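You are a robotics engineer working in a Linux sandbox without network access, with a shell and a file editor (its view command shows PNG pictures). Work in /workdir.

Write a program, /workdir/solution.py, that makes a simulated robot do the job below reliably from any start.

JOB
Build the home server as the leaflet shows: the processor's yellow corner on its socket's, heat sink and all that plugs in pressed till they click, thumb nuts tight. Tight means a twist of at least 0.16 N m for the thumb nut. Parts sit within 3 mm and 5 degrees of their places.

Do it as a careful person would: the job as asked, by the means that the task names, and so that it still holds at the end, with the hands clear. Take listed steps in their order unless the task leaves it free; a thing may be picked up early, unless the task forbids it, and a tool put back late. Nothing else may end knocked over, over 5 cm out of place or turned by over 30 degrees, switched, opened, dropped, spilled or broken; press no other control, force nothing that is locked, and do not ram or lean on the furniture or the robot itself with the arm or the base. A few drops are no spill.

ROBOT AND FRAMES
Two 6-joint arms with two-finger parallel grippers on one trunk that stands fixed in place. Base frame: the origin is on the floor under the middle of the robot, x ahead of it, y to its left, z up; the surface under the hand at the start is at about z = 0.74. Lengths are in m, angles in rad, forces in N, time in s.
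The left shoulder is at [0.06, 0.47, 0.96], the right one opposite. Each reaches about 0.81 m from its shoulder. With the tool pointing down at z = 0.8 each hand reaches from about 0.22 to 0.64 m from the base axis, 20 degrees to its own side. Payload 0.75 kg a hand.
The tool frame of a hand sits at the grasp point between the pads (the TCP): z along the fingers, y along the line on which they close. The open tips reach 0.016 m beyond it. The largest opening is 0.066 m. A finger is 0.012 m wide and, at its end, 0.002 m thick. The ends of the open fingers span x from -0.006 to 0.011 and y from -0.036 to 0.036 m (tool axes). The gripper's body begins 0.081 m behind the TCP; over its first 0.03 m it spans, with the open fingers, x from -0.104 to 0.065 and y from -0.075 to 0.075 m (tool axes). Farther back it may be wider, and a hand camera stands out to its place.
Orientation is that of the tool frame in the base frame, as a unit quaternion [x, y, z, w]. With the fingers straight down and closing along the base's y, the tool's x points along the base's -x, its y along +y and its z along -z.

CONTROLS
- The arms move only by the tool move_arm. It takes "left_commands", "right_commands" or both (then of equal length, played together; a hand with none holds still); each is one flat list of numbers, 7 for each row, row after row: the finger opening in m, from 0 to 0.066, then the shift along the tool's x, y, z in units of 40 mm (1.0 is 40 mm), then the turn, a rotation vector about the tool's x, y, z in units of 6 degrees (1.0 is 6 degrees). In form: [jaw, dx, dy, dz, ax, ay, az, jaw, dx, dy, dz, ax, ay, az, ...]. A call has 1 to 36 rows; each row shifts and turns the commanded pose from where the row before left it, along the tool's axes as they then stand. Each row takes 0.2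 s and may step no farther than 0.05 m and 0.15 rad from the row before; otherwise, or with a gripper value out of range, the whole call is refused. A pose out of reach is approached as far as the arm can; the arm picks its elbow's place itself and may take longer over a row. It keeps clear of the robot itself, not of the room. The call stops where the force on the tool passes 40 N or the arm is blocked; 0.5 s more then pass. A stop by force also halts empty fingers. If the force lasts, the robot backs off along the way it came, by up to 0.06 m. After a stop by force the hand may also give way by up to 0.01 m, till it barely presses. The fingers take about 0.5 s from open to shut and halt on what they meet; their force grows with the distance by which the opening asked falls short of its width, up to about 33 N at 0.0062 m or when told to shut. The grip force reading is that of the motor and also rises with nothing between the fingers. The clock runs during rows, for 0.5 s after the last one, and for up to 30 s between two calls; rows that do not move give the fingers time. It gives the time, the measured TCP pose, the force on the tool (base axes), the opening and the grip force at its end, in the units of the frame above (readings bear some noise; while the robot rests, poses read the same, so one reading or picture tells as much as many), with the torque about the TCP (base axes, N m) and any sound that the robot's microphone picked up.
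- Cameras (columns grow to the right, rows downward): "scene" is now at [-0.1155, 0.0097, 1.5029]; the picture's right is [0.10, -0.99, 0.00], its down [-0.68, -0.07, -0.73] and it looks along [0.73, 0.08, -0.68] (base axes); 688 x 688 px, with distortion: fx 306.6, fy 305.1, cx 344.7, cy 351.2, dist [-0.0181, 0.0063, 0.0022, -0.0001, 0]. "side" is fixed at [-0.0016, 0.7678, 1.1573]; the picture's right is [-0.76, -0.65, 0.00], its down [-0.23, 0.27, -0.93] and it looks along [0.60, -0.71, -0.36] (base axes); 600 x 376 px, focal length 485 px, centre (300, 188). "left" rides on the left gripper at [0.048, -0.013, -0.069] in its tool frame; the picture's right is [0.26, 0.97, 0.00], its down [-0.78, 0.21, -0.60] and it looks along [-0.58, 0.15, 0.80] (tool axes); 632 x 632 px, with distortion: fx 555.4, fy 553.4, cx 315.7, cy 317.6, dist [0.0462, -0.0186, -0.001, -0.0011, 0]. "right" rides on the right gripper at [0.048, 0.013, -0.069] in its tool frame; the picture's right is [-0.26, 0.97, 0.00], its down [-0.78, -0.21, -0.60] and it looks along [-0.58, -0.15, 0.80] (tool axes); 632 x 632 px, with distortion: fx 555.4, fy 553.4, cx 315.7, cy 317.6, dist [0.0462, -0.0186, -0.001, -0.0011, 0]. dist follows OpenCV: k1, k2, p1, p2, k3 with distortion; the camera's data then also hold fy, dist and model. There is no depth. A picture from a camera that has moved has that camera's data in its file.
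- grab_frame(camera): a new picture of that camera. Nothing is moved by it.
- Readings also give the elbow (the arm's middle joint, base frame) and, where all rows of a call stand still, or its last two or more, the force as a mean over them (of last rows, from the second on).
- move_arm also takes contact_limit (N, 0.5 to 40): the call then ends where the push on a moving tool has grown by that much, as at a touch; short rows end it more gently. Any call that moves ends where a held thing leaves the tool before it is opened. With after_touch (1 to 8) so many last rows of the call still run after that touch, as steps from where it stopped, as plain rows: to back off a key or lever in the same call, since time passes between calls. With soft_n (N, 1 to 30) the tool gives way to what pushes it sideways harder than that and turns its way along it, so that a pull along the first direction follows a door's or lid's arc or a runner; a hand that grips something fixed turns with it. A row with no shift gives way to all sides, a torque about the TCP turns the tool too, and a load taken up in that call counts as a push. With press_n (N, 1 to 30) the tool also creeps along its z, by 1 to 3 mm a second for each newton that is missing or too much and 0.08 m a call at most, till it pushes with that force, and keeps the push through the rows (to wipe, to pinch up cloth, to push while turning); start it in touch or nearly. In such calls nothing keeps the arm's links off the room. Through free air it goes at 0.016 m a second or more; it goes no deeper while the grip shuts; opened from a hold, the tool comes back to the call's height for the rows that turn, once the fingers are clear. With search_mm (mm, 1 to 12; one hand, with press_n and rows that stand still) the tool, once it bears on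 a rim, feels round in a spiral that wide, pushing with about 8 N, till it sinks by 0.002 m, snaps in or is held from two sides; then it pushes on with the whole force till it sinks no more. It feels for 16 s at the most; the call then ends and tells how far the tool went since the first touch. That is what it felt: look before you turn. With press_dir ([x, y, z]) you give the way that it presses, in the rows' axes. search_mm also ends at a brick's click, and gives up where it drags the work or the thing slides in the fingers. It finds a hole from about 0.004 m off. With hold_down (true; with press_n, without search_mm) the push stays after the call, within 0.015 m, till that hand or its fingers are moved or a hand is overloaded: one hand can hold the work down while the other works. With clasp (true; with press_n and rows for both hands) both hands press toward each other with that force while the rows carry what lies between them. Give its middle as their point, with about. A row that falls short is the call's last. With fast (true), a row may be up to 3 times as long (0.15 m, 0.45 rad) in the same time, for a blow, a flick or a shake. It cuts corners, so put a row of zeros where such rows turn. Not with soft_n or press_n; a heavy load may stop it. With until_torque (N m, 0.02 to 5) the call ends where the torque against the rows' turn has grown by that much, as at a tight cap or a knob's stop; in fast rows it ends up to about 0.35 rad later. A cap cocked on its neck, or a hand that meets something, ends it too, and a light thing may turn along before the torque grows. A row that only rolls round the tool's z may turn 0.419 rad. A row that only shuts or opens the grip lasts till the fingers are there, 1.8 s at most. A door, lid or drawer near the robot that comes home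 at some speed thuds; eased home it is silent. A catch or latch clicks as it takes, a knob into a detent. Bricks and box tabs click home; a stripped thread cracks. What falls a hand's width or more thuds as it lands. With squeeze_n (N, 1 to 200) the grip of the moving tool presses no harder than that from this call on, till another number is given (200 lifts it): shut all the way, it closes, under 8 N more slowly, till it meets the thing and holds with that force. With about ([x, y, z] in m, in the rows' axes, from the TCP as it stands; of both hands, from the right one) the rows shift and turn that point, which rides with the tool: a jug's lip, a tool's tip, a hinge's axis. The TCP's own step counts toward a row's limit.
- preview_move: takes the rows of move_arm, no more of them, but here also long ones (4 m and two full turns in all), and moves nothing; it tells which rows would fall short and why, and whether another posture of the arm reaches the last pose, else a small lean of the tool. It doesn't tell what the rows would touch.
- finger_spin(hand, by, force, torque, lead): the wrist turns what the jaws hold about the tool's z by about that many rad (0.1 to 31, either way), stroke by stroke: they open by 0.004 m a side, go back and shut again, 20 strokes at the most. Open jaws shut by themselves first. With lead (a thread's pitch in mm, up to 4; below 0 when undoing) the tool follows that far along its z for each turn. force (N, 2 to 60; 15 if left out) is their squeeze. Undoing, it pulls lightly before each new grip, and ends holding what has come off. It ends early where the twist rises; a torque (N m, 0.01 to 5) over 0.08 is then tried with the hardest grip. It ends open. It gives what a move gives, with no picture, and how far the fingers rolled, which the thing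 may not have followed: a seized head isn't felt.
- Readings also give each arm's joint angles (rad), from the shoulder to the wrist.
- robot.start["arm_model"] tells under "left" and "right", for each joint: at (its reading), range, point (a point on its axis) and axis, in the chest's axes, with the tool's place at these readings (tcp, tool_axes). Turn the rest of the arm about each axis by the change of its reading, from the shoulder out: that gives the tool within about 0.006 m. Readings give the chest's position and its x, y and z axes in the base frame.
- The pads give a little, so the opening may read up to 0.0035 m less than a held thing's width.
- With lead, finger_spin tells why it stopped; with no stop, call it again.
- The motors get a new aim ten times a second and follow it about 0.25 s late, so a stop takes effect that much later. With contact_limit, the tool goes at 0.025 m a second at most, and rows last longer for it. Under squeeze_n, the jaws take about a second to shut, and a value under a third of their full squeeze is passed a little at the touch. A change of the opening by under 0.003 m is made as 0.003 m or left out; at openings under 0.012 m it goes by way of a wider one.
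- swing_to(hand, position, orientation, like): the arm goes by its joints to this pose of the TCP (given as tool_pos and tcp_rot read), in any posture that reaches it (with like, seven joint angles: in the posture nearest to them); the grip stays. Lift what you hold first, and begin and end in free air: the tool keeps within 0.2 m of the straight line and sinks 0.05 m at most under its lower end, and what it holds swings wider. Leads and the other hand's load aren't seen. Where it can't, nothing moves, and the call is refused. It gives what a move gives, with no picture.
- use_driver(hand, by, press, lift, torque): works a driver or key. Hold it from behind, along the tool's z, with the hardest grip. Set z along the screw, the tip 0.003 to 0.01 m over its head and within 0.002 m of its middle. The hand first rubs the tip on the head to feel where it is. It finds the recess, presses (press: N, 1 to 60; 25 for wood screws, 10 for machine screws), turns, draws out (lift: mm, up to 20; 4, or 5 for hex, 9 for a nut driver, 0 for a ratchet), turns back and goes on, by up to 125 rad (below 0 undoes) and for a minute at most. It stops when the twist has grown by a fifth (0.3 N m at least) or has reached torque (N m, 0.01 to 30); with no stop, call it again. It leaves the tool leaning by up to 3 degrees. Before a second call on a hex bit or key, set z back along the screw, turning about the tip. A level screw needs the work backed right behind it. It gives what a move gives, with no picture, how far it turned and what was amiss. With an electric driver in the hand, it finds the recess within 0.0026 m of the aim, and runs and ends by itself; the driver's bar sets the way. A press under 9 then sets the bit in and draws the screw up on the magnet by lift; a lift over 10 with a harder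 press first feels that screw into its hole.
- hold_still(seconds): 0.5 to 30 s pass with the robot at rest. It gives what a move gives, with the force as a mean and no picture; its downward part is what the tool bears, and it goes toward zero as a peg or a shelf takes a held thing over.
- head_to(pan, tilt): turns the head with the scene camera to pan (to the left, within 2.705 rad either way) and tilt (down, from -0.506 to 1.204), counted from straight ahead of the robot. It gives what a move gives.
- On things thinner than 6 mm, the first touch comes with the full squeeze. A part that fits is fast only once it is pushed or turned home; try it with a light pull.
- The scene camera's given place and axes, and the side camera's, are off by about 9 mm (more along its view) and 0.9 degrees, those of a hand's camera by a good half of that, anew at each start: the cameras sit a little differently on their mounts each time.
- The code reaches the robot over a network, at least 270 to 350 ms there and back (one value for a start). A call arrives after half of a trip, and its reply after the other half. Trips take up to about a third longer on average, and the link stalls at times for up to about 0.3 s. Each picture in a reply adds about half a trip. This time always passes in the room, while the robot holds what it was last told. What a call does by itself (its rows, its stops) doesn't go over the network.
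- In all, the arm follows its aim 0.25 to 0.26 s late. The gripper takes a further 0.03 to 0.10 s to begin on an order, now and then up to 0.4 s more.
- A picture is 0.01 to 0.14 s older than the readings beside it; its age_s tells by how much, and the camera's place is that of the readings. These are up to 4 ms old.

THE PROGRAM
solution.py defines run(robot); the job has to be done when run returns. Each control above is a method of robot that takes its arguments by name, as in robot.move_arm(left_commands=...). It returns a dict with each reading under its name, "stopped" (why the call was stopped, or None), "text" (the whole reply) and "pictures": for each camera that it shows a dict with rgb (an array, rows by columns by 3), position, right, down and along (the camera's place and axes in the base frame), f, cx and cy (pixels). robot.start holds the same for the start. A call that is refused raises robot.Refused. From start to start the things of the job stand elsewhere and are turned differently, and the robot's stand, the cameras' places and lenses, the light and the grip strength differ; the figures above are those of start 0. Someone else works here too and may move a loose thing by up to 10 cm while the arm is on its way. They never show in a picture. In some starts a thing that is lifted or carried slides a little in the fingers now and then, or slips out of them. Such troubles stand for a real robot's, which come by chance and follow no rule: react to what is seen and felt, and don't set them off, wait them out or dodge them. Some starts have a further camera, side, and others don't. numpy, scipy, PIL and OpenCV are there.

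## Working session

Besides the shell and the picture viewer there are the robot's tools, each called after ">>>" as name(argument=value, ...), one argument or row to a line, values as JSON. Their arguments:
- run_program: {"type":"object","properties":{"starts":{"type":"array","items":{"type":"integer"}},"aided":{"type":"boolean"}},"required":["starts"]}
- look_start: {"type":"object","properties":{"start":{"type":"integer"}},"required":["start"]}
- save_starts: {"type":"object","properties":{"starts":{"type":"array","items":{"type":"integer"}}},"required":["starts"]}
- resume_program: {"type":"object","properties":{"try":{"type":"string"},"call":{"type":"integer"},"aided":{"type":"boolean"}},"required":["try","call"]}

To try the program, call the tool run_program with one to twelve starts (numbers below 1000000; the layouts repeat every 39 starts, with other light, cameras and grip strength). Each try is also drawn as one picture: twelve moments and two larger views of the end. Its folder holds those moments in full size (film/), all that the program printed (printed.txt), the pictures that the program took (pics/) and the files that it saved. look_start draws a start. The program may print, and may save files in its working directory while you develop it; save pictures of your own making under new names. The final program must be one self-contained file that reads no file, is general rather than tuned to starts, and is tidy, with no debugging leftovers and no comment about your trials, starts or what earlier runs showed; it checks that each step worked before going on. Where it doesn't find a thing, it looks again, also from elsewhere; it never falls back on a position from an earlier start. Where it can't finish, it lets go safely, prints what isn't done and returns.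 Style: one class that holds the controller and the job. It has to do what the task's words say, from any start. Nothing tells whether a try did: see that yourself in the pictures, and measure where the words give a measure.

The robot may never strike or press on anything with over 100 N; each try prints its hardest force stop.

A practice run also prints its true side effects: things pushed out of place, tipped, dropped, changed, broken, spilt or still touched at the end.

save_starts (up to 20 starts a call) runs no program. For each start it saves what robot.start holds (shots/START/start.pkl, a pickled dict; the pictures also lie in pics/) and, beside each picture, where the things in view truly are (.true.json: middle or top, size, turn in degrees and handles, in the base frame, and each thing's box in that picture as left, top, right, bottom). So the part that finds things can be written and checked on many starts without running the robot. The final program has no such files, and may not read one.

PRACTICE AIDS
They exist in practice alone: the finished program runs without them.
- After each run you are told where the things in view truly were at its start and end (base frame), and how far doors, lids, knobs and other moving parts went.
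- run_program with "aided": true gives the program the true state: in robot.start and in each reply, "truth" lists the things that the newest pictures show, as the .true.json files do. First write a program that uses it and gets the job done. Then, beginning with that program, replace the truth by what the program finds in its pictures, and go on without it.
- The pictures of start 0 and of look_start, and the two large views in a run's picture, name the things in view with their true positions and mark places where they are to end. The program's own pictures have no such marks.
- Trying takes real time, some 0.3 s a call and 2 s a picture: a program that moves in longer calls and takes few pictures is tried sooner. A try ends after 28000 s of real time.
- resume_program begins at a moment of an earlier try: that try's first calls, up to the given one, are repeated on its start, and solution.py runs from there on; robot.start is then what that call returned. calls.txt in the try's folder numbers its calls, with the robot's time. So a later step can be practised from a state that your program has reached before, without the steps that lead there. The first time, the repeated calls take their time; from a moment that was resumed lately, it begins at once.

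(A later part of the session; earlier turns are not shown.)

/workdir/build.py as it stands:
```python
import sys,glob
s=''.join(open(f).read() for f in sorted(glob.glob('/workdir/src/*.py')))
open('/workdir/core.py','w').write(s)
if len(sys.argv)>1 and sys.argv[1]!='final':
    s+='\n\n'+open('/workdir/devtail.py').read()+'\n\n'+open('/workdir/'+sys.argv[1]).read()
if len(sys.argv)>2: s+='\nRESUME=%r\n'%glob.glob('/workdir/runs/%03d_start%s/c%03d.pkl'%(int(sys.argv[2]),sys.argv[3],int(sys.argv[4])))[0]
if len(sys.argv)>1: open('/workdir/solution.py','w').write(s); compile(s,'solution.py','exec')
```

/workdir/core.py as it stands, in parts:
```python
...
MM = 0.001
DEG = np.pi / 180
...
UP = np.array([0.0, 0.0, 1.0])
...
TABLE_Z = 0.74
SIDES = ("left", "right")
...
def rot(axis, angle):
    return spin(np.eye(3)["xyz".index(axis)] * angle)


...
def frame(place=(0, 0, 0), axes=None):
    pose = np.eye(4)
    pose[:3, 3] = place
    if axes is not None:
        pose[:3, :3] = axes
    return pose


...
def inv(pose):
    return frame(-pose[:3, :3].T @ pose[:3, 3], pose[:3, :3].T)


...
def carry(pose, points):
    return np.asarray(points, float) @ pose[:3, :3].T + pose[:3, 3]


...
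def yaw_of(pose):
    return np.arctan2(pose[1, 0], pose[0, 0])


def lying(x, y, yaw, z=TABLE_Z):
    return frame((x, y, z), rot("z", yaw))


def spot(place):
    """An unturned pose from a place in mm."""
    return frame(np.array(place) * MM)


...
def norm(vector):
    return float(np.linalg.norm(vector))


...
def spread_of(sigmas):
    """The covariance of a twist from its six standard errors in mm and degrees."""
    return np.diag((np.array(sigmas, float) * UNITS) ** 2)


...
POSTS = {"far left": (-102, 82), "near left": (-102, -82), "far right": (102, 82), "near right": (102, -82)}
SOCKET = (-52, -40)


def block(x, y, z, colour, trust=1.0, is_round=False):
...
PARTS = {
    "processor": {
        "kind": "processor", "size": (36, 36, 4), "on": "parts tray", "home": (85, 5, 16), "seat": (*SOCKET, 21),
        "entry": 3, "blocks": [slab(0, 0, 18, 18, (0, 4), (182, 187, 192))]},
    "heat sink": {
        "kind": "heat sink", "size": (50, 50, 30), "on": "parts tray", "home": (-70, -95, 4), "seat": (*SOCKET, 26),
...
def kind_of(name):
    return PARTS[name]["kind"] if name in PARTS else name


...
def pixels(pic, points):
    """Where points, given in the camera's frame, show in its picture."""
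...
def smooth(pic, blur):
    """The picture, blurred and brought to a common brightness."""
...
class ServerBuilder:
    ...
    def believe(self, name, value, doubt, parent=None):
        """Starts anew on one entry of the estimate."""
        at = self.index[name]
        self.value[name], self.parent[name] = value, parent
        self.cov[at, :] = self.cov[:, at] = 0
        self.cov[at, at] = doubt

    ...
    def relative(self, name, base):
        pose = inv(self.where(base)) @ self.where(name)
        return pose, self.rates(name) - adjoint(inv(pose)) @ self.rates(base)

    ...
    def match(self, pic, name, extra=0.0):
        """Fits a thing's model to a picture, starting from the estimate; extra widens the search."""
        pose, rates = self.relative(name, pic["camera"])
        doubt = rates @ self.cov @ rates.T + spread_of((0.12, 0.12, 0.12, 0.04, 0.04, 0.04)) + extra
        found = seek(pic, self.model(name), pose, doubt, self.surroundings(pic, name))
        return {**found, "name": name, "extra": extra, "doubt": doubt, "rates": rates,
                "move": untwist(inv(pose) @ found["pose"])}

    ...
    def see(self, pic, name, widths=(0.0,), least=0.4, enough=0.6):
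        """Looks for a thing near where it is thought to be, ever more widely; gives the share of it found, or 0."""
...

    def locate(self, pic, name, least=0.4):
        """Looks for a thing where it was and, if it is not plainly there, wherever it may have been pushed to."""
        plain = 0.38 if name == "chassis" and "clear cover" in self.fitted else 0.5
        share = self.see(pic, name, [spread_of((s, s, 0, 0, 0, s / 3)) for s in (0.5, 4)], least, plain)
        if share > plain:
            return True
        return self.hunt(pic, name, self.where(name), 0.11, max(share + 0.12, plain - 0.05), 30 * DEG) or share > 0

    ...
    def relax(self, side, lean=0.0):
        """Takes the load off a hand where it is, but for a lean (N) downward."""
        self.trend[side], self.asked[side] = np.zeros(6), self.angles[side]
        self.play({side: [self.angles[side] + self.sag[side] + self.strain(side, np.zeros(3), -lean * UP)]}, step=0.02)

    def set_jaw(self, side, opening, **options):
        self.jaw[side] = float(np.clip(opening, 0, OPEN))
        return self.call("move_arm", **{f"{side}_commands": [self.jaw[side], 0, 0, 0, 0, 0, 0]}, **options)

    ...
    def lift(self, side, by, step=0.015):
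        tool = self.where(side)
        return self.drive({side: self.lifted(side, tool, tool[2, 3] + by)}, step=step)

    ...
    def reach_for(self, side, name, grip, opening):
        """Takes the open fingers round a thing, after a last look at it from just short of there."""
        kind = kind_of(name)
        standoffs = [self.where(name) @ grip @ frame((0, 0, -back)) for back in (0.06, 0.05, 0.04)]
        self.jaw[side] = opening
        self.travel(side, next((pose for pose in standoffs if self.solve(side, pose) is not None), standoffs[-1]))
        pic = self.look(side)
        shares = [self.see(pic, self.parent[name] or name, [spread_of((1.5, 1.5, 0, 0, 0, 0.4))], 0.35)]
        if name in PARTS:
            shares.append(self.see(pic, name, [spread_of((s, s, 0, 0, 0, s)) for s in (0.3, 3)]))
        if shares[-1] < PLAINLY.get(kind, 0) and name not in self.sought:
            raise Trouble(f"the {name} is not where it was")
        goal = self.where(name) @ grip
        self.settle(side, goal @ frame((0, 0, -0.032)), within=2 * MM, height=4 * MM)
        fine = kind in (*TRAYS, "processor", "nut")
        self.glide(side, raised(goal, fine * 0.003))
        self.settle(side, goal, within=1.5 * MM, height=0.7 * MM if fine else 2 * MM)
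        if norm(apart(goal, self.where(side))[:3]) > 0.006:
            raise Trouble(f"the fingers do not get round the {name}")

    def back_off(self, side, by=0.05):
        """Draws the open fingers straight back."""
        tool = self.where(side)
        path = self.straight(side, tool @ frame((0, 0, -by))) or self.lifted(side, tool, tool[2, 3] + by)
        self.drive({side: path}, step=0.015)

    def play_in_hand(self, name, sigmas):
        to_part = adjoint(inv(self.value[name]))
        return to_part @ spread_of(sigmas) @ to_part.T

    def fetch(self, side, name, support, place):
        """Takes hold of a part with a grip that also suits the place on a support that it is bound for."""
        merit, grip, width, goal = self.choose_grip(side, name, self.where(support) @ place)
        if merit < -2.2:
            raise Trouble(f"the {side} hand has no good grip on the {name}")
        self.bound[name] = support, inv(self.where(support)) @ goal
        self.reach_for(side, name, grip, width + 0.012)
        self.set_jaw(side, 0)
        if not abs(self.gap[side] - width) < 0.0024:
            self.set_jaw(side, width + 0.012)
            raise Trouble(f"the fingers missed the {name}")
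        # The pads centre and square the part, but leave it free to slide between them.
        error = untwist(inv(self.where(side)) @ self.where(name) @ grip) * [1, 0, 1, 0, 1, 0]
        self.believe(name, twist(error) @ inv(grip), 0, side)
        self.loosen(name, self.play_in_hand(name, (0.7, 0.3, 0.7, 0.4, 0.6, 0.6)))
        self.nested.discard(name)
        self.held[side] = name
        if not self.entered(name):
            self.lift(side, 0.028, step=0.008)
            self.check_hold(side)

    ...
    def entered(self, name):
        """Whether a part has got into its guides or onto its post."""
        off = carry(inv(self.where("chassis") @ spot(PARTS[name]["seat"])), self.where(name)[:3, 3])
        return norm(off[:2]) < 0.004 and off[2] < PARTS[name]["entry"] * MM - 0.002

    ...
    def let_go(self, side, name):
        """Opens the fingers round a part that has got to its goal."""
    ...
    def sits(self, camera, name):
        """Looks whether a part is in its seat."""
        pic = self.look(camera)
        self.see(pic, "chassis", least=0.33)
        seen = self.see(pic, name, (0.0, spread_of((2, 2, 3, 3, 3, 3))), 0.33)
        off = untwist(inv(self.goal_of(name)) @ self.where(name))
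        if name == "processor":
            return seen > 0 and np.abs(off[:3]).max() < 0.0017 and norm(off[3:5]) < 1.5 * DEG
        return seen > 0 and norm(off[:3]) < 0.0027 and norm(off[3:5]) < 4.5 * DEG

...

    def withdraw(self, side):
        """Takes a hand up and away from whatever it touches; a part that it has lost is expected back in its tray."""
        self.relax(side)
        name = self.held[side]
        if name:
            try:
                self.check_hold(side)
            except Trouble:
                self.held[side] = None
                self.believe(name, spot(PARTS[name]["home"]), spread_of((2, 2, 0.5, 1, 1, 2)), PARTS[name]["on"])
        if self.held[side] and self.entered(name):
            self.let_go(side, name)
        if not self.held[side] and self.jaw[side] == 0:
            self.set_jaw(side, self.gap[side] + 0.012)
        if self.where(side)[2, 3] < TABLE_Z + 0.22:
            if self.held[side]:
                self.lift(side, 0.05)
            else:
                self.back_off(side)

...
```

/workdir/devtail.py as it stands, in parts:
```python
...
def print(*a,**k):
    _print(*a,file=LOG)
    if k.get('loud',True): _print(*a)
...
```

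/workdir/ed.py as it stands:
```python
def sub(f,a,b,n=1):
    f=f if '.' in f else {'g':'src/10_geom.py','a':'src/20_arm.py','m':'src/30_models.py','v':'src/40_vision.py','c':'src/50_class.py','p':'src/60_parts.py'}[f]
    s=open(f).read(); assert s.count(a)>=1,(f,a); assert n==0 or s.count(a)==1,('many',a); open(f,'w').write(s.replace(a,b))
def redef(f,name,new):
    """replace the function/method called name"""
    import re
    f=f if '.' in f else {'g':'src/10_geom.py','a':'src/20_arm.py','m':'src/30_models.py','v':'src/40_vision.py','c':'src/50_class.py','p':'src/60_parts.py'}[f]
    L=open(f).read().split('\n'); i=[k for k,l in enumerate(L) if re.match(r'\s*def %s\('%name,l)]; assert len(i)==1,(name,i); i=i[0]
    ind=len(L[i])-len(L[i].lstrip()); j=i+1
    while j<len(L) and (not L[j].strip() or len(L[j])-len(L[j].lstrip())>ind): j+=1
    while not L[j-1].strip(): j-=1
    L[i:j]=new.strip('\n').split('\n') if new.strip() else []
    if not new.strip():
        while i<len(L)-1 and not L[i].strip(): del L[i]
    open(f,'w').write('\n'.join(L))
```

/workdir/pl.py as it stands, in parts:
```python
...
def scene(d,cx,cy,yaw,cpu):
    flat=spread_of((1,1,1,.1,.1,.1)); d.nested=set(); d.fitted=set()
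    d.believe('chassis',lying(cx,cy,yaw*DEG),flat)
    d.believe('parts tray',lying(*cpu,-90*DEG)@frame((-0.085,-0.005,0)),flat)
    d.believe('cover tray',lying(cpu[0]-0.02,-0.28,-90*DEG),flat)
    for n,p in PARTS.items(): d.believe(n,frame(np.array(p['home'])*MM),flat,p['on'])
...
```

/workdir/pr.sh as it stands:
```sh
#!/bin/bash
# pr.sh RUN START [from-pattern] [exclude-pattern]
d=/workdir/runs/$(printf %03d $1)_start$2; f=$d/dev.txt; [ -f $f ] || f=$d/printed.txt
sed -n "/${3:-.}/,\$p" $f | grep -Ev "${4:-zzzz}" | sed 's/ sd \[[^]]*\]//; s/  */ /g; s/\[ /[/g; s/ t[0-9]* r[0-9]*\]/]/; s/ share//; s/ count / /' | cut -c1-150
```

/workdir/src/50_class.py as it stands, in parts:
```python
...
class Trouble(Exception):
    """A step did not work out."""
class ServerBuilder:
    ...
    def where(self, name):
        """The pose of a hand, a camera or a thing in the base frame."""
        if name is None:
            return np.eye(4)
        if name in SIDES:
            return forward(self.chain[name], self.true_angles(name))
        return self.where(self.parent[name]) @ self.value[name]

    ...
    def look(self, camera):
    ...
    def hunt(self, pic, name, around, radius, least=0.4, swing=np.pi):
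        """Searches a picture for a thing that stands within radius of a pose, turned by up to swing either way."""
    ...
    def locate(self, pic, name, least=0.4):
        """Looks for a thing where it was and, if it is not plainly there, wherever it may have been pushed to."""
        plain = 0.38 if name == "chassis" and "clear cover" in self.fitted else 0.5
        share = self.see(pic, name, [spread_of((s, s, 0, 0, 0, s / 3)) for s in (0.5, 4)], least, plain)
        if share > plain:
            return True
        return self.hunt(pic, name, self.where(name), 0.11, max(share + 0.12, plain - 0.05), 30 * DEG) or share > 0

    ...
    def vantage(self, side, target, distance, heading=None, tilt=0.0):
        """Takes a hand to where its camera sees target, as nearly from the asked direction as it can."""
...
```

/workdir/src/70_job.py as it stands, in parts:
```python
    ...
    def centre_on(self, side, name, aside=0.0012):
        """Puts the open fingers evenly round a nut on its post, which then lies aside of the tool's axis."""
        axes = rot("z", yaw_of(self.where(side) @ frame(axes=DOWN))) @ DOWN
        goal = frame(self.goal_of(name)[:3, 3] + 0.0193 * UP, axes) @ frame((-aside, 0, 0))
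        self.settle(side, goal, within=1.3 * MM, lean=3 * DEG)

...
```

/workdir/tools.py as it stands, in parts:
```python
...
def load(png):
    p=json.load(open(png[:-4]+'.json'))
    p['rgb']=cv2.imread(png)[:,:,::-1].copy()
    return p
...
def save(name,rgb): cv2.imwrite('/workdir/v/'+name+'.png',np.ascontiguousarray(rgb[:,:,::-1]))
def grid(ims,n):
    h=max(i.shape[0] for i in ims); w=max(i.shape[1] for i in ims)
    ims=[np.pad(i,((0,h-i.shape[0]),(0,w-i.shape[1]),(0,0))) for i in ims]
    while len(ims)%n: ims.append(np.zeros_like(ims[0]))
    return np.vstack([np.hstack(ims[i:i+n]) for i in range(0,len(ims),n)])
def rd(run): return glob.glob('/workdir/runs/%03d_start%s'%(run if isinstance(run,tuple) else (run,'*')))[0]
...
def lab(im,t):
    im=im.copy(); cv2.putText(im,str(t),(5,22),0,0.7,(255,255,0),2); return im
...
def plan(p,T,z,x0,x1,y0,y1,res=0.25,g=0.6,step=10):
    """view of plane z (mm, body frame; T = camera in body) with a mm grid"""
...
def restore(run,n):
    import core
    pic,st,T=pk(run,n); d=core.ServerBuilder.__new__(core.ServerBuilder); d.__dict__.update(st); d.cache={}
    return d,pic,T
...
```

```bash
cd /workdir && cat > q6.py <<'E'
import sys,re
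from tools import *
from core import *
np.set_printoptions(suppress=True,precision=1,linewidth=200)
for run in [(37,102),(28,35),(29,21),(32,27),(28,21)]:
    seen={}
    for l in open(rd(run)+'/dev.txt'):
        m=re.search(r'pic (\d+) (\w+) +clear cover share ([\d.]+)',l)
        if m: seen.setdefault(int(m[1]),[]).append(m[3])
    for n in seen:
        if n<14: continue
        d,pic,T=restore(run,n); name='clear cover'
        d.see(pic,'chassis' if d.parent[name]!='cover tray' else 'cover tray',least=0.33)
        if d.parent[name] in SIDES: ex=[d.play_in_hand(name,(s,.05,s,.05,s,.05)) for s in (.2,3)]
        else: ex=[spread_of((s,s,0,0,0,s)) for s in (.3,3)]
        print(run,n,pic['camera'][:5],d.parent[name],seen[n],['%.2f'%d.match(pic,name,e)['share'] for e in ex])
E
python3 q6.py
```

```text
(37, 102) 91 right cover tray ['0.60', '0.56'] ['0.56', '0.58']
(37, 102) 92 right right ['0.59', '0.61'] ['0.64', '0.63']
(37, 102) 122 right cover tray ['0.64'] ['0.68', '0.68']
(37, 102) 125 left  right ['0.55', '0.56'] ['0.65', '0.65']
(37, 102) 127 left  right ['0.57', '0.60'] ['0.69', '0.69']
(37, 102) 128 left  chassis ['0.60', '0.60'] ['0.69', '0.69']
(28, 21) 124 right cover tray ['0.74'] ['0.67', '0.53']
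(28, 21) 127 left  right ['0.60', '0.62'] ['0.66', '0.66']
(28, 21) 129 left  right ['0.58', '0.65'] ['0.67', '0.67']
(28, 21) 130 left  chassis ['0.66'] ['0.73', '0.73']
```

```bash
cd /workdir && python3 - <<'E'
from ed import *
redef('src/55_stage.py','find','''
    def find(self, side, name):
        """Looks for a thing from above, and from other sides if need be, till it is found."""
        place, support, kind = self.where(name)[:3, 3], self.parent[name], kind_of(name)
        outward = place - self.chain[side]["point"][1]
        distance, least = {"chassis": (0.33, 0.4), "cover": (0.38, 0.62)}.get(kind, (0.27, 0.4))
        doubts = [spread_of((s, s, 0, 0, 0, s / 2)) for s in (0.5, 6)]
        for turn, tilt in ((0, 0), (60, 10), (-60, 10)):
            if self.vantage(side, place + 0.02 * UP, distance, np.arctan2(*outward[1::-1]) + turn * DEG, tilt * DEG):
                pic = self.look(side)
                if support:
                    self.locate(pic, support, 0.3)
                share = self.see(pic, name, doubts, least)
                if share > 0.65 or self.hunt(pic, name, self.where(name), 0.14, max(share + 0.1, 0.5)) or share:
                    return
        raise Trouble(f"the {name} is not to be found")
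''')
E
./pr.sh 37 102 "MARK screw far left" | head -90
```

```text
[905] MARK screw far left thumb nut
[906] roll jaw 37 to -2.80 q6 2.815 Mz -0.12 gap 36.6 
[907] settle 1 [0.1 1.2 -5.4 0.6 1.6 -0.0] -> [0.5 -0.2 -1.4 0.1 1.3 -0.2]
[908] roll jaw 0 to 2.80 q6 -2.765 Mz 0.11 gap 22.8 
[909] roll jaw 37 to -2.80 q6 2.812 Mz -0.07 gap 36.7 
[909] settle 0 [0.8 -0.1 1.5 -0.2 1.2 -0.0] -> [0.8 -0.1 1.5 -0.2 1.2 -0.0]
[910] roll jaw 0 to 2.80 q6 -2.761 Mz 0.10 gap 22.9 
[911] roll jaw 37 to -2.80 q6 2.806 Mz -0.11 gap 36.4 
[915] settle 4 [-4.6 -11.1 3.0 -1.2 1.0 0.0] -> [0.6 1.1 0.3 -0.0 0.2 -0.1]
[916] roll jaw 0 to 2.80 q6 -2.763 Mz 0.11 gap 0.0 
[918] pic 160 right chassis 0.13 25 move [3.3 1.8 -0.0 -0.0 0.1 -0.9]
[919] settle 1 [0.5 0.8 2.2 -0.0 0.1 -0.0] -> [1.1 -0.4 1.1 -0.4 -0.0 0.1]
[920] roll jaw 37 to -0.54 q6 0.552 Mz -0.15 gap 37.0 
[921] settle 1 [4.7 -0.3 1.2 -0.3 0.2 -0.0] -> [0.9 -0.8 -0.8 -0.9 0.8 -0.3]
[922] roll jaw 37 to -0.34 q6 0.374 Mz 0.12 gap 37.0 
[923] roll jaw 0 to 0.00 q6 0.031 Mz 0.09 gap 0.0 
Trouble: the far left thumb nut is not on its post
[923] REGROUP far left thumb nut
[923] MARK regroup
[930] pic 161 scene chassis 0.24 165 move [4.4 9.6 0.5 0.3 -0.1 -0.3]
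[930] pic 161 scene chassis 0.48 324 move [11.4 8.7 0.4 0.1 -0.1 -8.0]
[932] pic 162 left chassis 0.48 245 move [3.3 4.3 -0.2 -0.1 0.0 -0.6]
[932] pic 162 left chassis 0.49 256 move [3.3 4.3 -0.2 -0.0 0.1 -0.5]
[932] pic 162 left chassis 0.49 259 move [-0.0 -0.0 0.1 0.0 0.0 0.0]
[932] pic 162 left chassis 0.05 20 move [-12.3 0.3 0.7 -0.1 0.0 -2.4]
[932] pic 162 left chassis 0.07 28 move [9.3 -1.1 0.5 -0.1 -0.1 0.6]
[932] pic 162 left chassis 0.07 27 move [-11.6 -4.0 1.5 0.0 -0.1 3.1]
[932] HUNT 162 chassis False 
[935] pic 163 left chassis 0.61 239 move [0.5 0.5 0.1 -0.0 -0.0 0.2]
[935] pic 163 left far left thumb nut 0.92 101 move [-0.1 0.4 -3.1 0.2 0.6 0.1]
[935] MARK install far left thumb nut
[935] MARK shove chassis
[936] HOLD chassis 7 of 7 left [-102.2 82.0 62.2] tilt 40 right [102.0 -82.2 62.2] tilt 40 goal [396.0 86.0] -90.0
[938] pic 164 left chassis 0.52 76 move [-0.2 -2.2 -0.7 -0.2 -0.0 -0.1]
[939] settle 1 [-4.1 -26.8 -5.9 -0.5 0.0 -0.7] -> [-0.2 1.4 0.2 0.3 0.7 0.5]
[940] settle 0 [-0.6 0.8 1.7 0.2 0.2 -0.0] -> [-0.6 0.8 1.7 0.2 0.2 -0.0]
[942] pic 165 right chassis 0.54 160 move [-0.7 1.2 0.4 0.1 0.2 0.1]
[944] settle 2 [28.1 9.6 -21.4 -1.3 -1.4 -0.7] -> [0.2 -1.8 2.8 -0.3 -0.2 0.1]
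[945] settle 0 [1.0 0.5 0.6 0.1 0.2 -0.1] -> [1.0 0.5 0.6 0.1 0.2 -0.1]
[947] haul left pull [0. 0.] F [-8.5 5.6 3.3] gap 13.7 at [502.8 85.0 792.3]
[947] haul right pull [0. 0.] F [-5.2 -10.8 4.1] gap 13.7 at [313.6 -89.5 793.7]
[948] haul left pull [-3.1 3.9] F [18.7 -13.9 -11.8] gap 13.7 at [499.9 92.4 792.6]
[948] haul right pull [2.3 4.2] F [-10.7 -23. 13.3] gap 13.7 at [314.9 -86.7 793.3]
[949] haul left pull [-4.3 5.6] F [17. -13.2 -10.6] gap 13.8 at [493.9 112.9 792.6]
[949] haul right pull [3.8 7.8] F [-9.8 -23.1 9.8] gap 13.7 at [318.0 -75.2 792.6]
[950] haul left pull [-4.6 6.1] F [16.9 -11.8 -8.6] gap 13.8 at [490.0 132.7 793.0]
[950] haul right pull [4.1 9.8] F [-8.7 -25.5 8.7] gap 13.7 at [319.3 -60.4 792.1]
[951] haul left pull [-4.7 6. ] F [14.8 -10.1 -8.2] gap 13.8 at [486.6 151.3 792.9]
[951] haul right pull [3.6 10.4] F [-6.3 -27.8 7.8] gap 13.7 at [319.4 -45.1 791.9]
[952] haul left pull [-5.1 6.2] F [12.9 -9.7 -8.7] gap 13.8 at [483.0 167.4 793.1]
[952] haul right pull [3.3 10.5] F [-4.1 -26.9 5.5] gap 13.5 at [318.4 -31.3 791.7]
[962] pic 166 scene chassis 0.51 352 move [0.6 0.8 -0.0 -0.0 0.0 -0.6]
[962] POS chassis [396.8 86.3 740.2] yaw -91.0 tilt 0.1
[963] GRIP left far left thumb nut merit 0.94 [0.0 0.0 19.0] tilt 0
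[965] pic 167 left chassis 0.48 58 move [-0.1 -1.1 0.7 0.2 -0.1 -0.0]
[965] pic 167 left far left thumb nut 0.89 84 move [0.4 0.0 -0.0 0.0 -0.1 -0.0]
[967] settle 2 [-2.8 -6.7 -15.7 -1.0 -1.1 -0.6] -> [-0.5 1.1 -2.0 -0.4 0.0 -0.0]
[969] settle 1 [1.0 1.6 -4.4 0.1 -0.0 -0.1] -> [0.1 0.0 -0.5 -0.2 0.3 -0.2]
[972] bear [1.5 0. -3. ] F [3.3 -3.1 10.7] [0.6 0.1 2.3 -0.1 0.1 -0.1] gap 22.9
[974] MARK screw far left thumb nut
[975] roll jaw 37 to -2.80 q6 2.812 Mz -0.11 gap 37.0 
[978] settle 3 [-1.3 1.6 -1.6 0.1 0.2 -0.0] -> [-0.5 -0.7 0.2 -0.6 -0.2 -0.1]
[979] roll jaw 0 to 2.80 q6 -2.763 Mz 0.09 gap 23.8 
[980] roll jaw 37 to -2.80 q6 2.813 Mz -0.05 gap 36.7 
[982] settle 2 [1.3 0.8 3.3 -0.6 -0.4 0.0] -> [-0.2 -1.0 -0.1 -0.9 0.2 -0.2]
[983] roll jaw 0 to 2.80 q6 -2.766 Mz 0.13 gap 23.8 
[984] roll jaw 37 to -2.80 q6 2.813 Mz -0.12 gap 36.7 
[988] settle 4 [0.9 1.0 -1.6 -0.4 0.4 0.0] -> [-0.0 -0.2 0.9 0.1 0.1 0.1]
[989] roll jaw 0 to 2.80 q6 -2.766 Mz 0.12 gap 22.8 
[990] roll jaw 37 to -2.80 q6 2.813 Mz -0.07 gap 36.7 
[992] settle 2 [-0.7 -1.0 3.4 0.1 -0.1 0.0] -> [0.0 0.8 -1.1 0.8 -0.1 0.2]
[993] roll jaw 0 to 2.80 q6 -2.765 Mz 0.16 gap 22.8 
[994] roll jaw 37 to -2.80 q6 2.817 Mz -0.10 gap 36.7 
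[995] settle 1 [-0.8 -1.6 -4.3 0.6 0.3 0.0] -> [0.3 -0.5 1.4 0.8 -0.5 -0.4]
 !call 996 move_arm stopped in row 15 (left hand): the torque grew by the amount asked; the commanded pose is now the measured one
[996] roll jaw 0 to 2.80 q6 0.668 Mz -0.34 gap 22.9 stop
[998] pic 168 right chassis 0.82 195 move [-0.2 -1.8 -0.1 0.1 -0.1 1.2]
[1000] settle 2 [1.2 1.5 2.0 0.8 -1.0 -0.0] -> [-0.4 -0.7 0.8 0.3 -0.4 -1.1]
[1001] roll jaw 37 to -0.54 q6 0.592 Mz 0.10 gap 36.9 
[1002] settle 1 [1.7 -1.0 0.4 0.2 -0.5 -0.0] -> [0.3 -0.7 -0.6 0.3 -0.1 0.0]
[1003] roll jaw 37 to -0.34 q6 0.387 Mz 0.08 gap 36.9 
[1004] roll jaw 0 to 0.00 q6 0.066 Mz 0.51 gap 22.9 
[1004] TWIST 0.43 far left thumb nut
[1007] pic 169 right chassis 0.81 199 move [-0.1 -0.0 -0.0 0.0 -0.0 0.0]
[1007] pic 169 right far left thumb nut 0.56 57 move [-0.4 0.1 -0.8 0.1 -0.0 0.0]
[1007] pic 169 right far left thumb nut 0.58 59 move [-1.7 0.4 -1.5 0.6 -0.7 -0.6]
[1007] SITS far left thumb nut True [-0.3 0.1 -0.7 0.1 -0.0 0.0]
[1007] MARK tidy
[1007] MARK shove cover tray
[1009] HOLD cover tray 11 of 11 right [128.2 13.0 22.0] tilt 0 goal [489.6 -193.9] -93.7
```

```bash
cd /workdir && sed -i 's/0.0193 \* UP/0.0215 * UP/' src/70_job.py && ./pr.sh 37 102 "MARK install processor" "haul" | grep -E "processor" | head; python3 - <<'E'
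import json,glob
for s in range(39):
    f=glob.glob('/workdir/shots/%d/pics/*scene.true.json'%s)
    if not f: continue
    T=json.load(open(f[0])); T=T if isinstance(T,list) else T.get('things',T)
    d={t['name']:t for t in T}
    p=d.get('processor'); tr=[t for n,t in d.items() if 'tray' in n and 'part' in n]
    print(s,p and p['yaw'],tr and tr[0]['yaw'],end=' | ')
E
```

```text
[35] MARK install processor
[64] GRIP left processor merit -1.18 [-3.0 0.0 13.0] tilt 0
[66] pic 16 left processor 0.76 84 move [-0.1 -0.0 -0.1 -0.0 -0.0 -0.0]
[75] pic 18 left processor 0.84 65 move [0.7 -0.1 -0.5 -0.3 0.2 -0.0]
[75] pic 18 left processor 0.88 68 move [0.8 0.1 -0.4 0.8 -0.0 -0.6]
[77] pic 19 left processor 0.88 68 move [0.0 -0.0 0.0 0.0 -0.0 0.0]
[77] pic 19 left processor 0.88 68 move [0.0 -0.0 0.0 0.0 -0.0 0.0]
[83] pic 20 left processor 0.88 98 move [-0.1 0.1 -0.0 -0.2 0.8 -0.1]
[83] SITS processor True [-0.1 0.1 -0.0 -0.2 0.8 -0.1]
0 -90.0 [] | 1 -92.0 [] | 2 -90.0 [] | 3 -88.0 [] | 4 -87.0 [] | 5 -90.0 [] | 6 -85.0 [] | 7 -91.0 [] | 8 -85.0 [] | 9 -87.0 [] | 10 -97.0 [] | 11 -90.0 [] | 12 -92.0 [] | 13 -92.0 [] | 14 -91.0 [] | 15 -92.0 [] | 16 -90.0 [] | 17 -90.0 [] | 18 -88.0 [] | 19 -84.0 [] | 20 -88.0 [] | 21 -84.0 [] | 22 -96.0 [] | 23 -87.0 [] | 24 -87.0 [] | 25 -88.0 [] | 26 -90.0 [] | 27 -91.0 [] | 28 -93.0 [] | 29 -89.0 [] | 30 -90.0 [] | 31 -93.0 [] | 32 -95.0 [] | 33 -90.0 [] | 34 -90.0 [] | 35 -90.0 [] | 36 -91.0 [] | 37 -87.0 [] | 38 -91.0 [] | 
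```

```bash
cd /workdir && python3 - <<'E'
from tools import *
from core import *
ims=[]
for run,n in [((37,102),16),((37,102),19),((37,102),20)]:
    d,pic,T=restore(run,n)
    if n==20: pass
    f=d.match(pic,'processor',spread_of((1,1,1,1,1,1)))
    cam=inv(f['pose'])
    ims.append(plan(pic,cam,4,-35,35,-35,35,res=0.17))
save('a',grid(ims,3))
E
```

```text
(no output)
```

View /workdir/v/a.png

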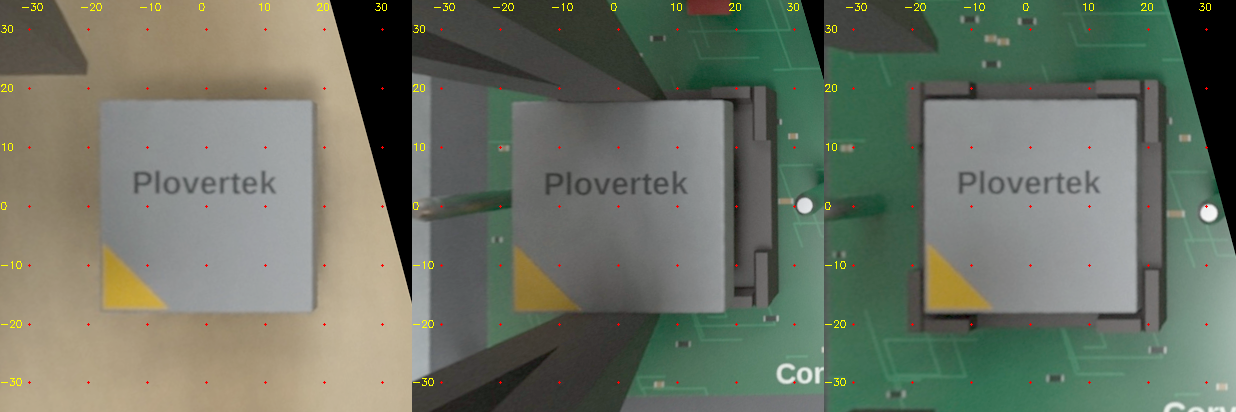

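```bash
cd /workdir && python3 - <<'E'
from tools import *
from core import *
ims=[];im2=[]
for run in [(28,21),(28,35),(32,27),(32,6),(34,101),(37,102),(37,106)]:
    for n in range(4,9):
        d,pic,T=restore(run,n)
        if pic['camera']=='left camera' and n>=6:
            f=d.match(pic,'chassis',spread_of((1,1,1,1,1,1)))
            if f['share']>0.55:
                ims.append(lab(plan(pic,inv(f['pose']),21,-87,-17,-75,-5,res=0.4,step=100),run[1])); 
                f=d.match(restore(run,2)[1],'parts tray'); break
    d,pic,T=restore(run,4); f=d.match(pic,'parts tray',spread_of((1,1,1,1,1,1)))
    im2.append(plan(pic,inv(f['pose']),20,50,120,-30,40,res=0.4,step=100))
save('a',grid(ims+im2,7))
E
```

```text
(no output)
```

View /workdir/v/a.png

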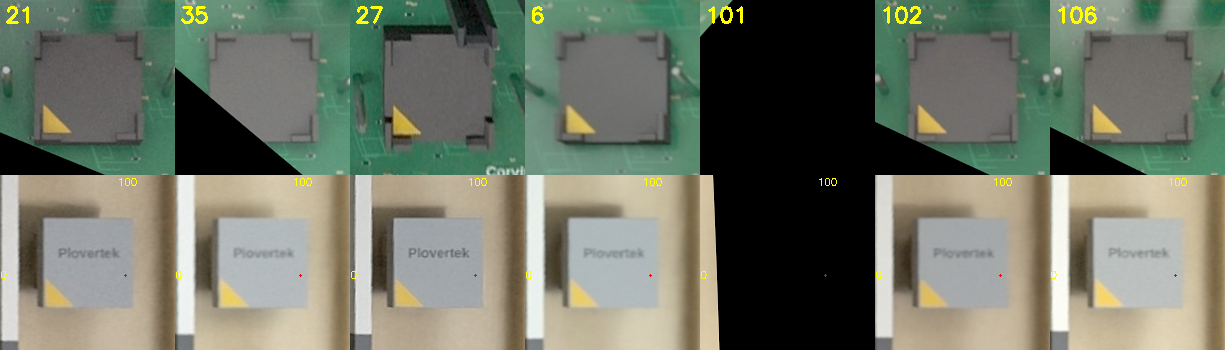

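```bash
cd /workdir && cat q2.py | head -30; ./pr.sh 36 6 "MARK install processor" "haul|settle" | head -50
```

```text
import sys,glob,pickle,re,numpy as np
from core import *
np.set_printoptions(suppress=True,precision=1,linewidth=200)
kinds=sys.argv[1].split(',')
for d in sorted(glob.glob('runs/0*')):
    if int(d[5:8])<int(sys.argv[2]): continue
    first={};last={}
    for f in sorted(glob.glob(d+'/p[0-9]*.pkl')):
        pic,st,T=pickle.load(open(f,'rb'))
        for side,name in st['held'].items():
            if name and kind_of(name) in kinds:
                first.setdefault(name,(st['value'][name],st['gap'][side],side,f[-7:-4])); last[name]=(st['value'][name],st['gap'][side])
    for n in first:
        a,g,side,pn=first[n]; b,g2=last[n]; top=np.array([0,0,PARTS[n]['size'][2]-10 if kind_of(n)=='tube' else PARTS[n]['size'][2]/2])*MM
        print(d[5:],pn,n[:14].ljust(14),'tilt %2.0f'%(np.arccos(-a[2,2])/DEG),'gap %.1f %.1f'%(g*1e3,g2*1e3),'point',carry(a,top)*1e3,'->',carry(b,top)*1e3,'rot',rotvec(b[:3,:3]@a[:3,:3].T)/DEG)
[123] MARK install processor
[123] MARK shove chassis
[123] HOLD chassis 5 of 5 left [-101.8 -82.1 62.2] tilt 40 right [102.1 -81.8 62.2] tilt 40 goal [392.0 35.0] -90.0
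[125] pic 21 left chassis 0.85 59 move [1.0 -2.2 0.0 -0.0 -0.1 -0.4]
[130] pic 22 right chassis 0.83 159 move [0.0 -0.3 1.0 0.0 0.1 -0.0]
[148] pic 23 scene chassis 0.84 960 move [-1.4 0.7 -0.2 -0.1 0.1 0.6]
[148] POS chassis [391.0 34.9 739.8] yaw -90.3 tilt 0.0
[149] GRIP left processor merit -1.18 [3.0 0.0 12.0] tilt 0
[151] pic 24 left parts tray 0.57 63 move [-0.2 1.5 -0.7 -0.0 0.2 -0.8]
[151] pic 24 left processor 0.61 68 move [0.1 0.1 -0.1 -0.0 0.1 0.3]
[160] pic 25 right chassis 0.74 530 move [-1.0 -1.7 -0.6 -0.1 0.0 -0.2]
[162] pic 26 left chassis 0.74 213 move [-0.0 0.9 1.1 0.3 -0.2 -0.1]
[162] pic 26 left processor 0.86 66 move [0.2 0.3 1.3 -0.9 -0.0 -0.6]
[162] pic 26 left processor 0.93 72 move [0.2 0.5 1.2 0.2 -0.0 -0.1]
[164] pic 27 left chassis 0.72 176 move [0.4 0.2 0.2 0.1 -0.0 -0.1]
[164] pic 27 left processor 0.86 68 move [0.0 0.0 -0.0 0.1 0.1 -0.0]
[164] pic 27 left processor 0.89 70 move [-0.0 0.0 -0.0 0.1 0.2 -0.1]
[170] bear [0. 0. 0.] F [6.8 -8.5 -0.2] [2.1 1.5 5.0 0.9 -1.3 0.0] gap 34.8
[174] pic 28 right chassis 0.72 498 move [0.1 -0.0 -0.2 -0.0 0.0 -0.0]
[174] pic 28 right processor 0.98 106 move [0.5 0.3 -3.9 0.3 -2.7 1.4]
[174] SITS processor True [0.5 0.3 1.4 0.3 -2.7 1.4]
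[174] MARK install heat sink
[174] GRIP left heat sink merit 0.95 [3.0 0.0 28.0] tilt 0
[176] pic 29 left parts tray 0.75 348 move [-1.3 -0.6 -0.2 -0.2 -0.1 0.7]
[176] pic 29 left heat sink 0.80 181 move [0.2 0.2 -0.4 -0.1 0.0 -0.2]
[183] pic 30 right chassis 0.73 525 move [-0.0 -0.3 -0.1 -0.0 0.0 0.0]
[185] pic 31 left chassis 0.77 236 move [0.5 0.3 0.2 0.0 0.0 -0.1]
[185] pic 31 left heat sink 0.67 207 move [0.1 0.3 -0.4 -0.4 -0.3 -0.2]
[185] pic 31 left heat sink 0.65 203 move [0.1 0.3 -0.4 -0.3 -0.3 -0.2]
[187] pic 32 left chassis 0.76 273 move [0.2 -0.1 0.1 -0.0 0.0 -0.1]
[187] pic 32 left heat sink 0.68 209 move [-0.1 -0.0 0.0 -0.1 0.1 -0.0]
[187] pic 32 left heat sink 0.69 214 move [-0.1 -0.1 0.1 -0.2 0.1 0.0]
[193] bear [0. 0. 0.] F [1.5 -0.1 1.1] [0.0 0.1 7.5 0.4 0.1 0.1] gap 49.6
[194] bear [-0. -0. -10.] F [4.8 -4.3 4.5] [-0.3 0.1 2.6 0.5 0.1 0.1] gap 49.6
[195] bear [-0. -0. -18.] F [4.4 -4.3 20.1] [-0.4 0.2 0.9 0.6 -0.1 0.2] gap 49.6
[196] bear [-0. -0. -25.] F [2.4 -1.6 26.6] [-0.9 0.5 -0.5 0.6 -0.3 0.2] gap 49.6
[197] bear [3. 0. -25.] F [-2.1 4.5 26.9] [-0.7 0.6 -1.7 0.5 -0.7 -0.1] gap 49.6
[198] bear [-0. -0. -31.] F [-4.9 7.8 29.5] [-0.9 0.4 -1.9 0.4 -0.6 -0.0] gap 49.6
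[202] pic 33 right chassis 0.72 453 move [-0.3 -0.3 0.1 0.0 0.0 0.1]
[202] pic 33 right heat sink 0.70 147 move [-0.2 -0.1 1.7 -0.0 0.3 0.0]
[202] SITS heat sink True [-0.2 -0.1 1.6 -0.0 0.3 0.0]
T the heat sink has not clicked
[206] end {'move_arm': 62, 'grab_frame': 12, 'hold_still': 0} cpu 18
```

```bash
cd /workdir && python3 - <<'E'
from ed import *
J='src/70_job.py'
redef(J,'withdraw','''
    def lose(self, side):
        """Notes that a part has left the fingers; it is expected on whatever was under it."""
        name, self.held[side] = self.held[side], None
        part = PARTS[name]
        on_chassis, on_tray = (inv(self.where(support)) @ self.where(name) for support in ("chassis", part["on"]))
        if norm(on_chassis[:2, 3] - spot(part["seat"])[:2, 3]) < 0.005:
            support, place = "chassis", spot(part["seat"])
        elif "clear cover" in self.fitted and (np.abs(on_chassis[:2, 3]) < (0.115, 0.095)).all():
            support, place = "chassis", lying(*on_chassis[:2, 3], 0, part["seat"][2] * MM)
        elif norm(on_tray[:2, 3] - spot(part["home"])[:2, 3]) < 0.01:
            support, place = part["on"], lying(*on_tray[:2, 3], yaw_of(on_tray), part["home"][2] * MM)
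        else:
            support, place = part["on"], lying(*on_tray[:2, 3], yaw_of(on_tray), 0.003)
        self.believe(name, place, spread_of((2, 2, 2.5, 1, 1, 2)), support)

    def withdraw(self, side):
        """Takes a hand up and away from whatever it touches."""
        self.relax(side)
        name = self.held[side]
        if name and not self.still_holds(side):
            self.lose(side)
        elif name and self.entered(name):
            self.let_go(side, name)
        if not self.held[side] and self.jaw[side] == 0:
            self.set_jaw(side, self.gap[side] + 0.012)
        if self.where(side)[2, 3] < TABLE_Z + 0.22:
            if self.held[side]:
                self.lift(side, 0.05)
            else:
                self.back_off(side)
''')
redef('p','check_hold','''
    def still_holds(self, side):
        name = self.held[side]
        return self.gap[side] > max(min(PARTS[name]["size"][:2]) * MM * (name != "clear cover") - 0.005, 0.0015)

    def check_hold(self, side):
        if not self.still_holds(side):
            raise Trouble(f"the {self.held[side]} has slipped out of the fingers")
''')
sub('c','''    def locate(self, pic, name, least=0.4):''','''    def mark_agrees(self, pic):
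        """Whether the processor's yellow corner shows where the estimate has it; if not, the estimate is turned."""
        name, turns = "processor", [frame(axes=rot("z", k * np.pi / 2)) for k in range(4)]
        pose = self.relative(name, pic["camera"])[0]
        uv = pixels(pic, np.array([[carry(pose @ turn, YELLOW_CORNER) for turn in turns]])).astype(np.float32)
        yellow = cv2.remap(smooth(pic, 1.5), uv, None, cv2.INTER_LINEAR)[0] @ (0.5, 0.5, -1)
        if yellow.argmax():
            self.believe(name, self.value[name] @ turns[yellow.argmax()], spread_of([1] * 6), self.parent[name])
            self.nested.discard(name)
        return yellow[0] - yellow[1:].max() > 20

    def locate(self, pic, name, least=0.4):''')
sub('m','SOCKET = (-52, -40)\n','SOCKET = (-52, -40)\nYELLOW_CORNER = np.array([-14, -14, 4]) * MM\n')
sub('p','''            raise Trouble(f"the {name} is not where it was")
        goal''','''            raise Trouble(f"the {name} is not where it was")
        if name == "processor" and not self.mark_agrees(pic):
            raise Trouble("the processor's yellow corner is not where it was")
        goal''')
sub('p','''            return seen > 0 and np.abs(off[:3]).max() < 0.0017 and norm(off[3:5]) < 1.5 * DEG''','''            return seen > 0 and np.abs(off[:3]).max() < 0.0017 and norm(off[3:5]) < 1.5 * DEG and self.mark_agrees(pic)''')
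E
python3 build.py final && python3 - <<'E'
import re
from tools import *
from core import *
import core
for run in [(28,21),(28,35),(32,27),(32,6),(34,101),(36,6),(37,102)]:
    ns=sorted({int(m[1]) for l in open(rd(run)+'/dev.txt') for m in [re.search(r'pic (\d+) left +processor share',l)] if m})
    out=[]
    for n in ns:
        d,pic,T=restore(run,n)
        if d.parent['processor'] in SIDES: continue
        d.see(pic,d.parent['processor'],[spread_of((1.5,1.5,0,0,0,.4))],0.33); d.see(pic,'processor',[spread_of((1,1,1,1,1,1))])
        name, turns = "processor", [frame(axes=rot("z", k * np.pi / 2)) for k in range(4)]
        pose = d.relative(name, pic["camera"])[0]
        uv = pixels(pic, np.array([[carry(pose @ turn, YELLOW_CORNER) for turn in turns]])).astype(np.float32)
        out.append((n,(cv2.remap(smooth(pic, 1.5), uv, None, cv2.INTER_LINEAR)[0] @ (0.5, 0.5, -1)).round().tolist(),d.mark_agrees(pic)))
    print(run,out)
E
```

```text
(28, 21) [(16, [145.0, -8.0, -9.0, -2.0], np.True_)]
(28, 35) [(18, [136.0, -8.0, -6.0, -2.0], np.True_)]
(32, 27) [(27, [169.0, -9.0, -10.0, -10.0], np.True_)]
(32, 6) [(24, [128.0, -9.0, -8.0, -2.0], np.True_), (27, [27.0, 35.0, 38.0, 37.0], np.False_), (28, [47.0, 41.0, 47.0, 45.0], np.False_), (29, [33.0, 40.0, 41.0, 24.0], np.False_), (32, [26.0, 35.0, 38.0, 38.0], np.False_), (33, [48.0, 41.0, 48.0, 44.0], np.False_), (34, [34.0, 40.0, 41.0, 25.0], np.False_), (37, [27.0, 35.0, 38.0, 38.0], np.False_), (38, [48.0, 42.0, 49.0, 45.0], np.False_), (39, [35.0, 40.0, 42.0, 24.0], np.False_), (42, [27.0, 35.0, 38.0, 38.0], np.False_), (43, [49.0, 40.0, 48.0, 48.0], np.False_), (44, [34.0, 40.0, 41.0, 24.0], np.False_)]
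(34, 101) [(17, [136.0, -1.0, -1.0, 1.0], np.True_)]
(36, 6) [(24, [124.0, -8.0, -8.0, -3.0], np.True_)]
(37, 102) [(16, [138.0, -6.0, -4.0, -3.0], np.True_), (20, [134.0, -5.0, -5.0, -2.0], np.True_)]
```

```bash
cd /workdir && python3 build.py e10.py && cat e10.py && df -h . | tail -1
```

```text
def experiment(d): d.build()
/dev/vda        252G  3.8G   78G   5% /
```

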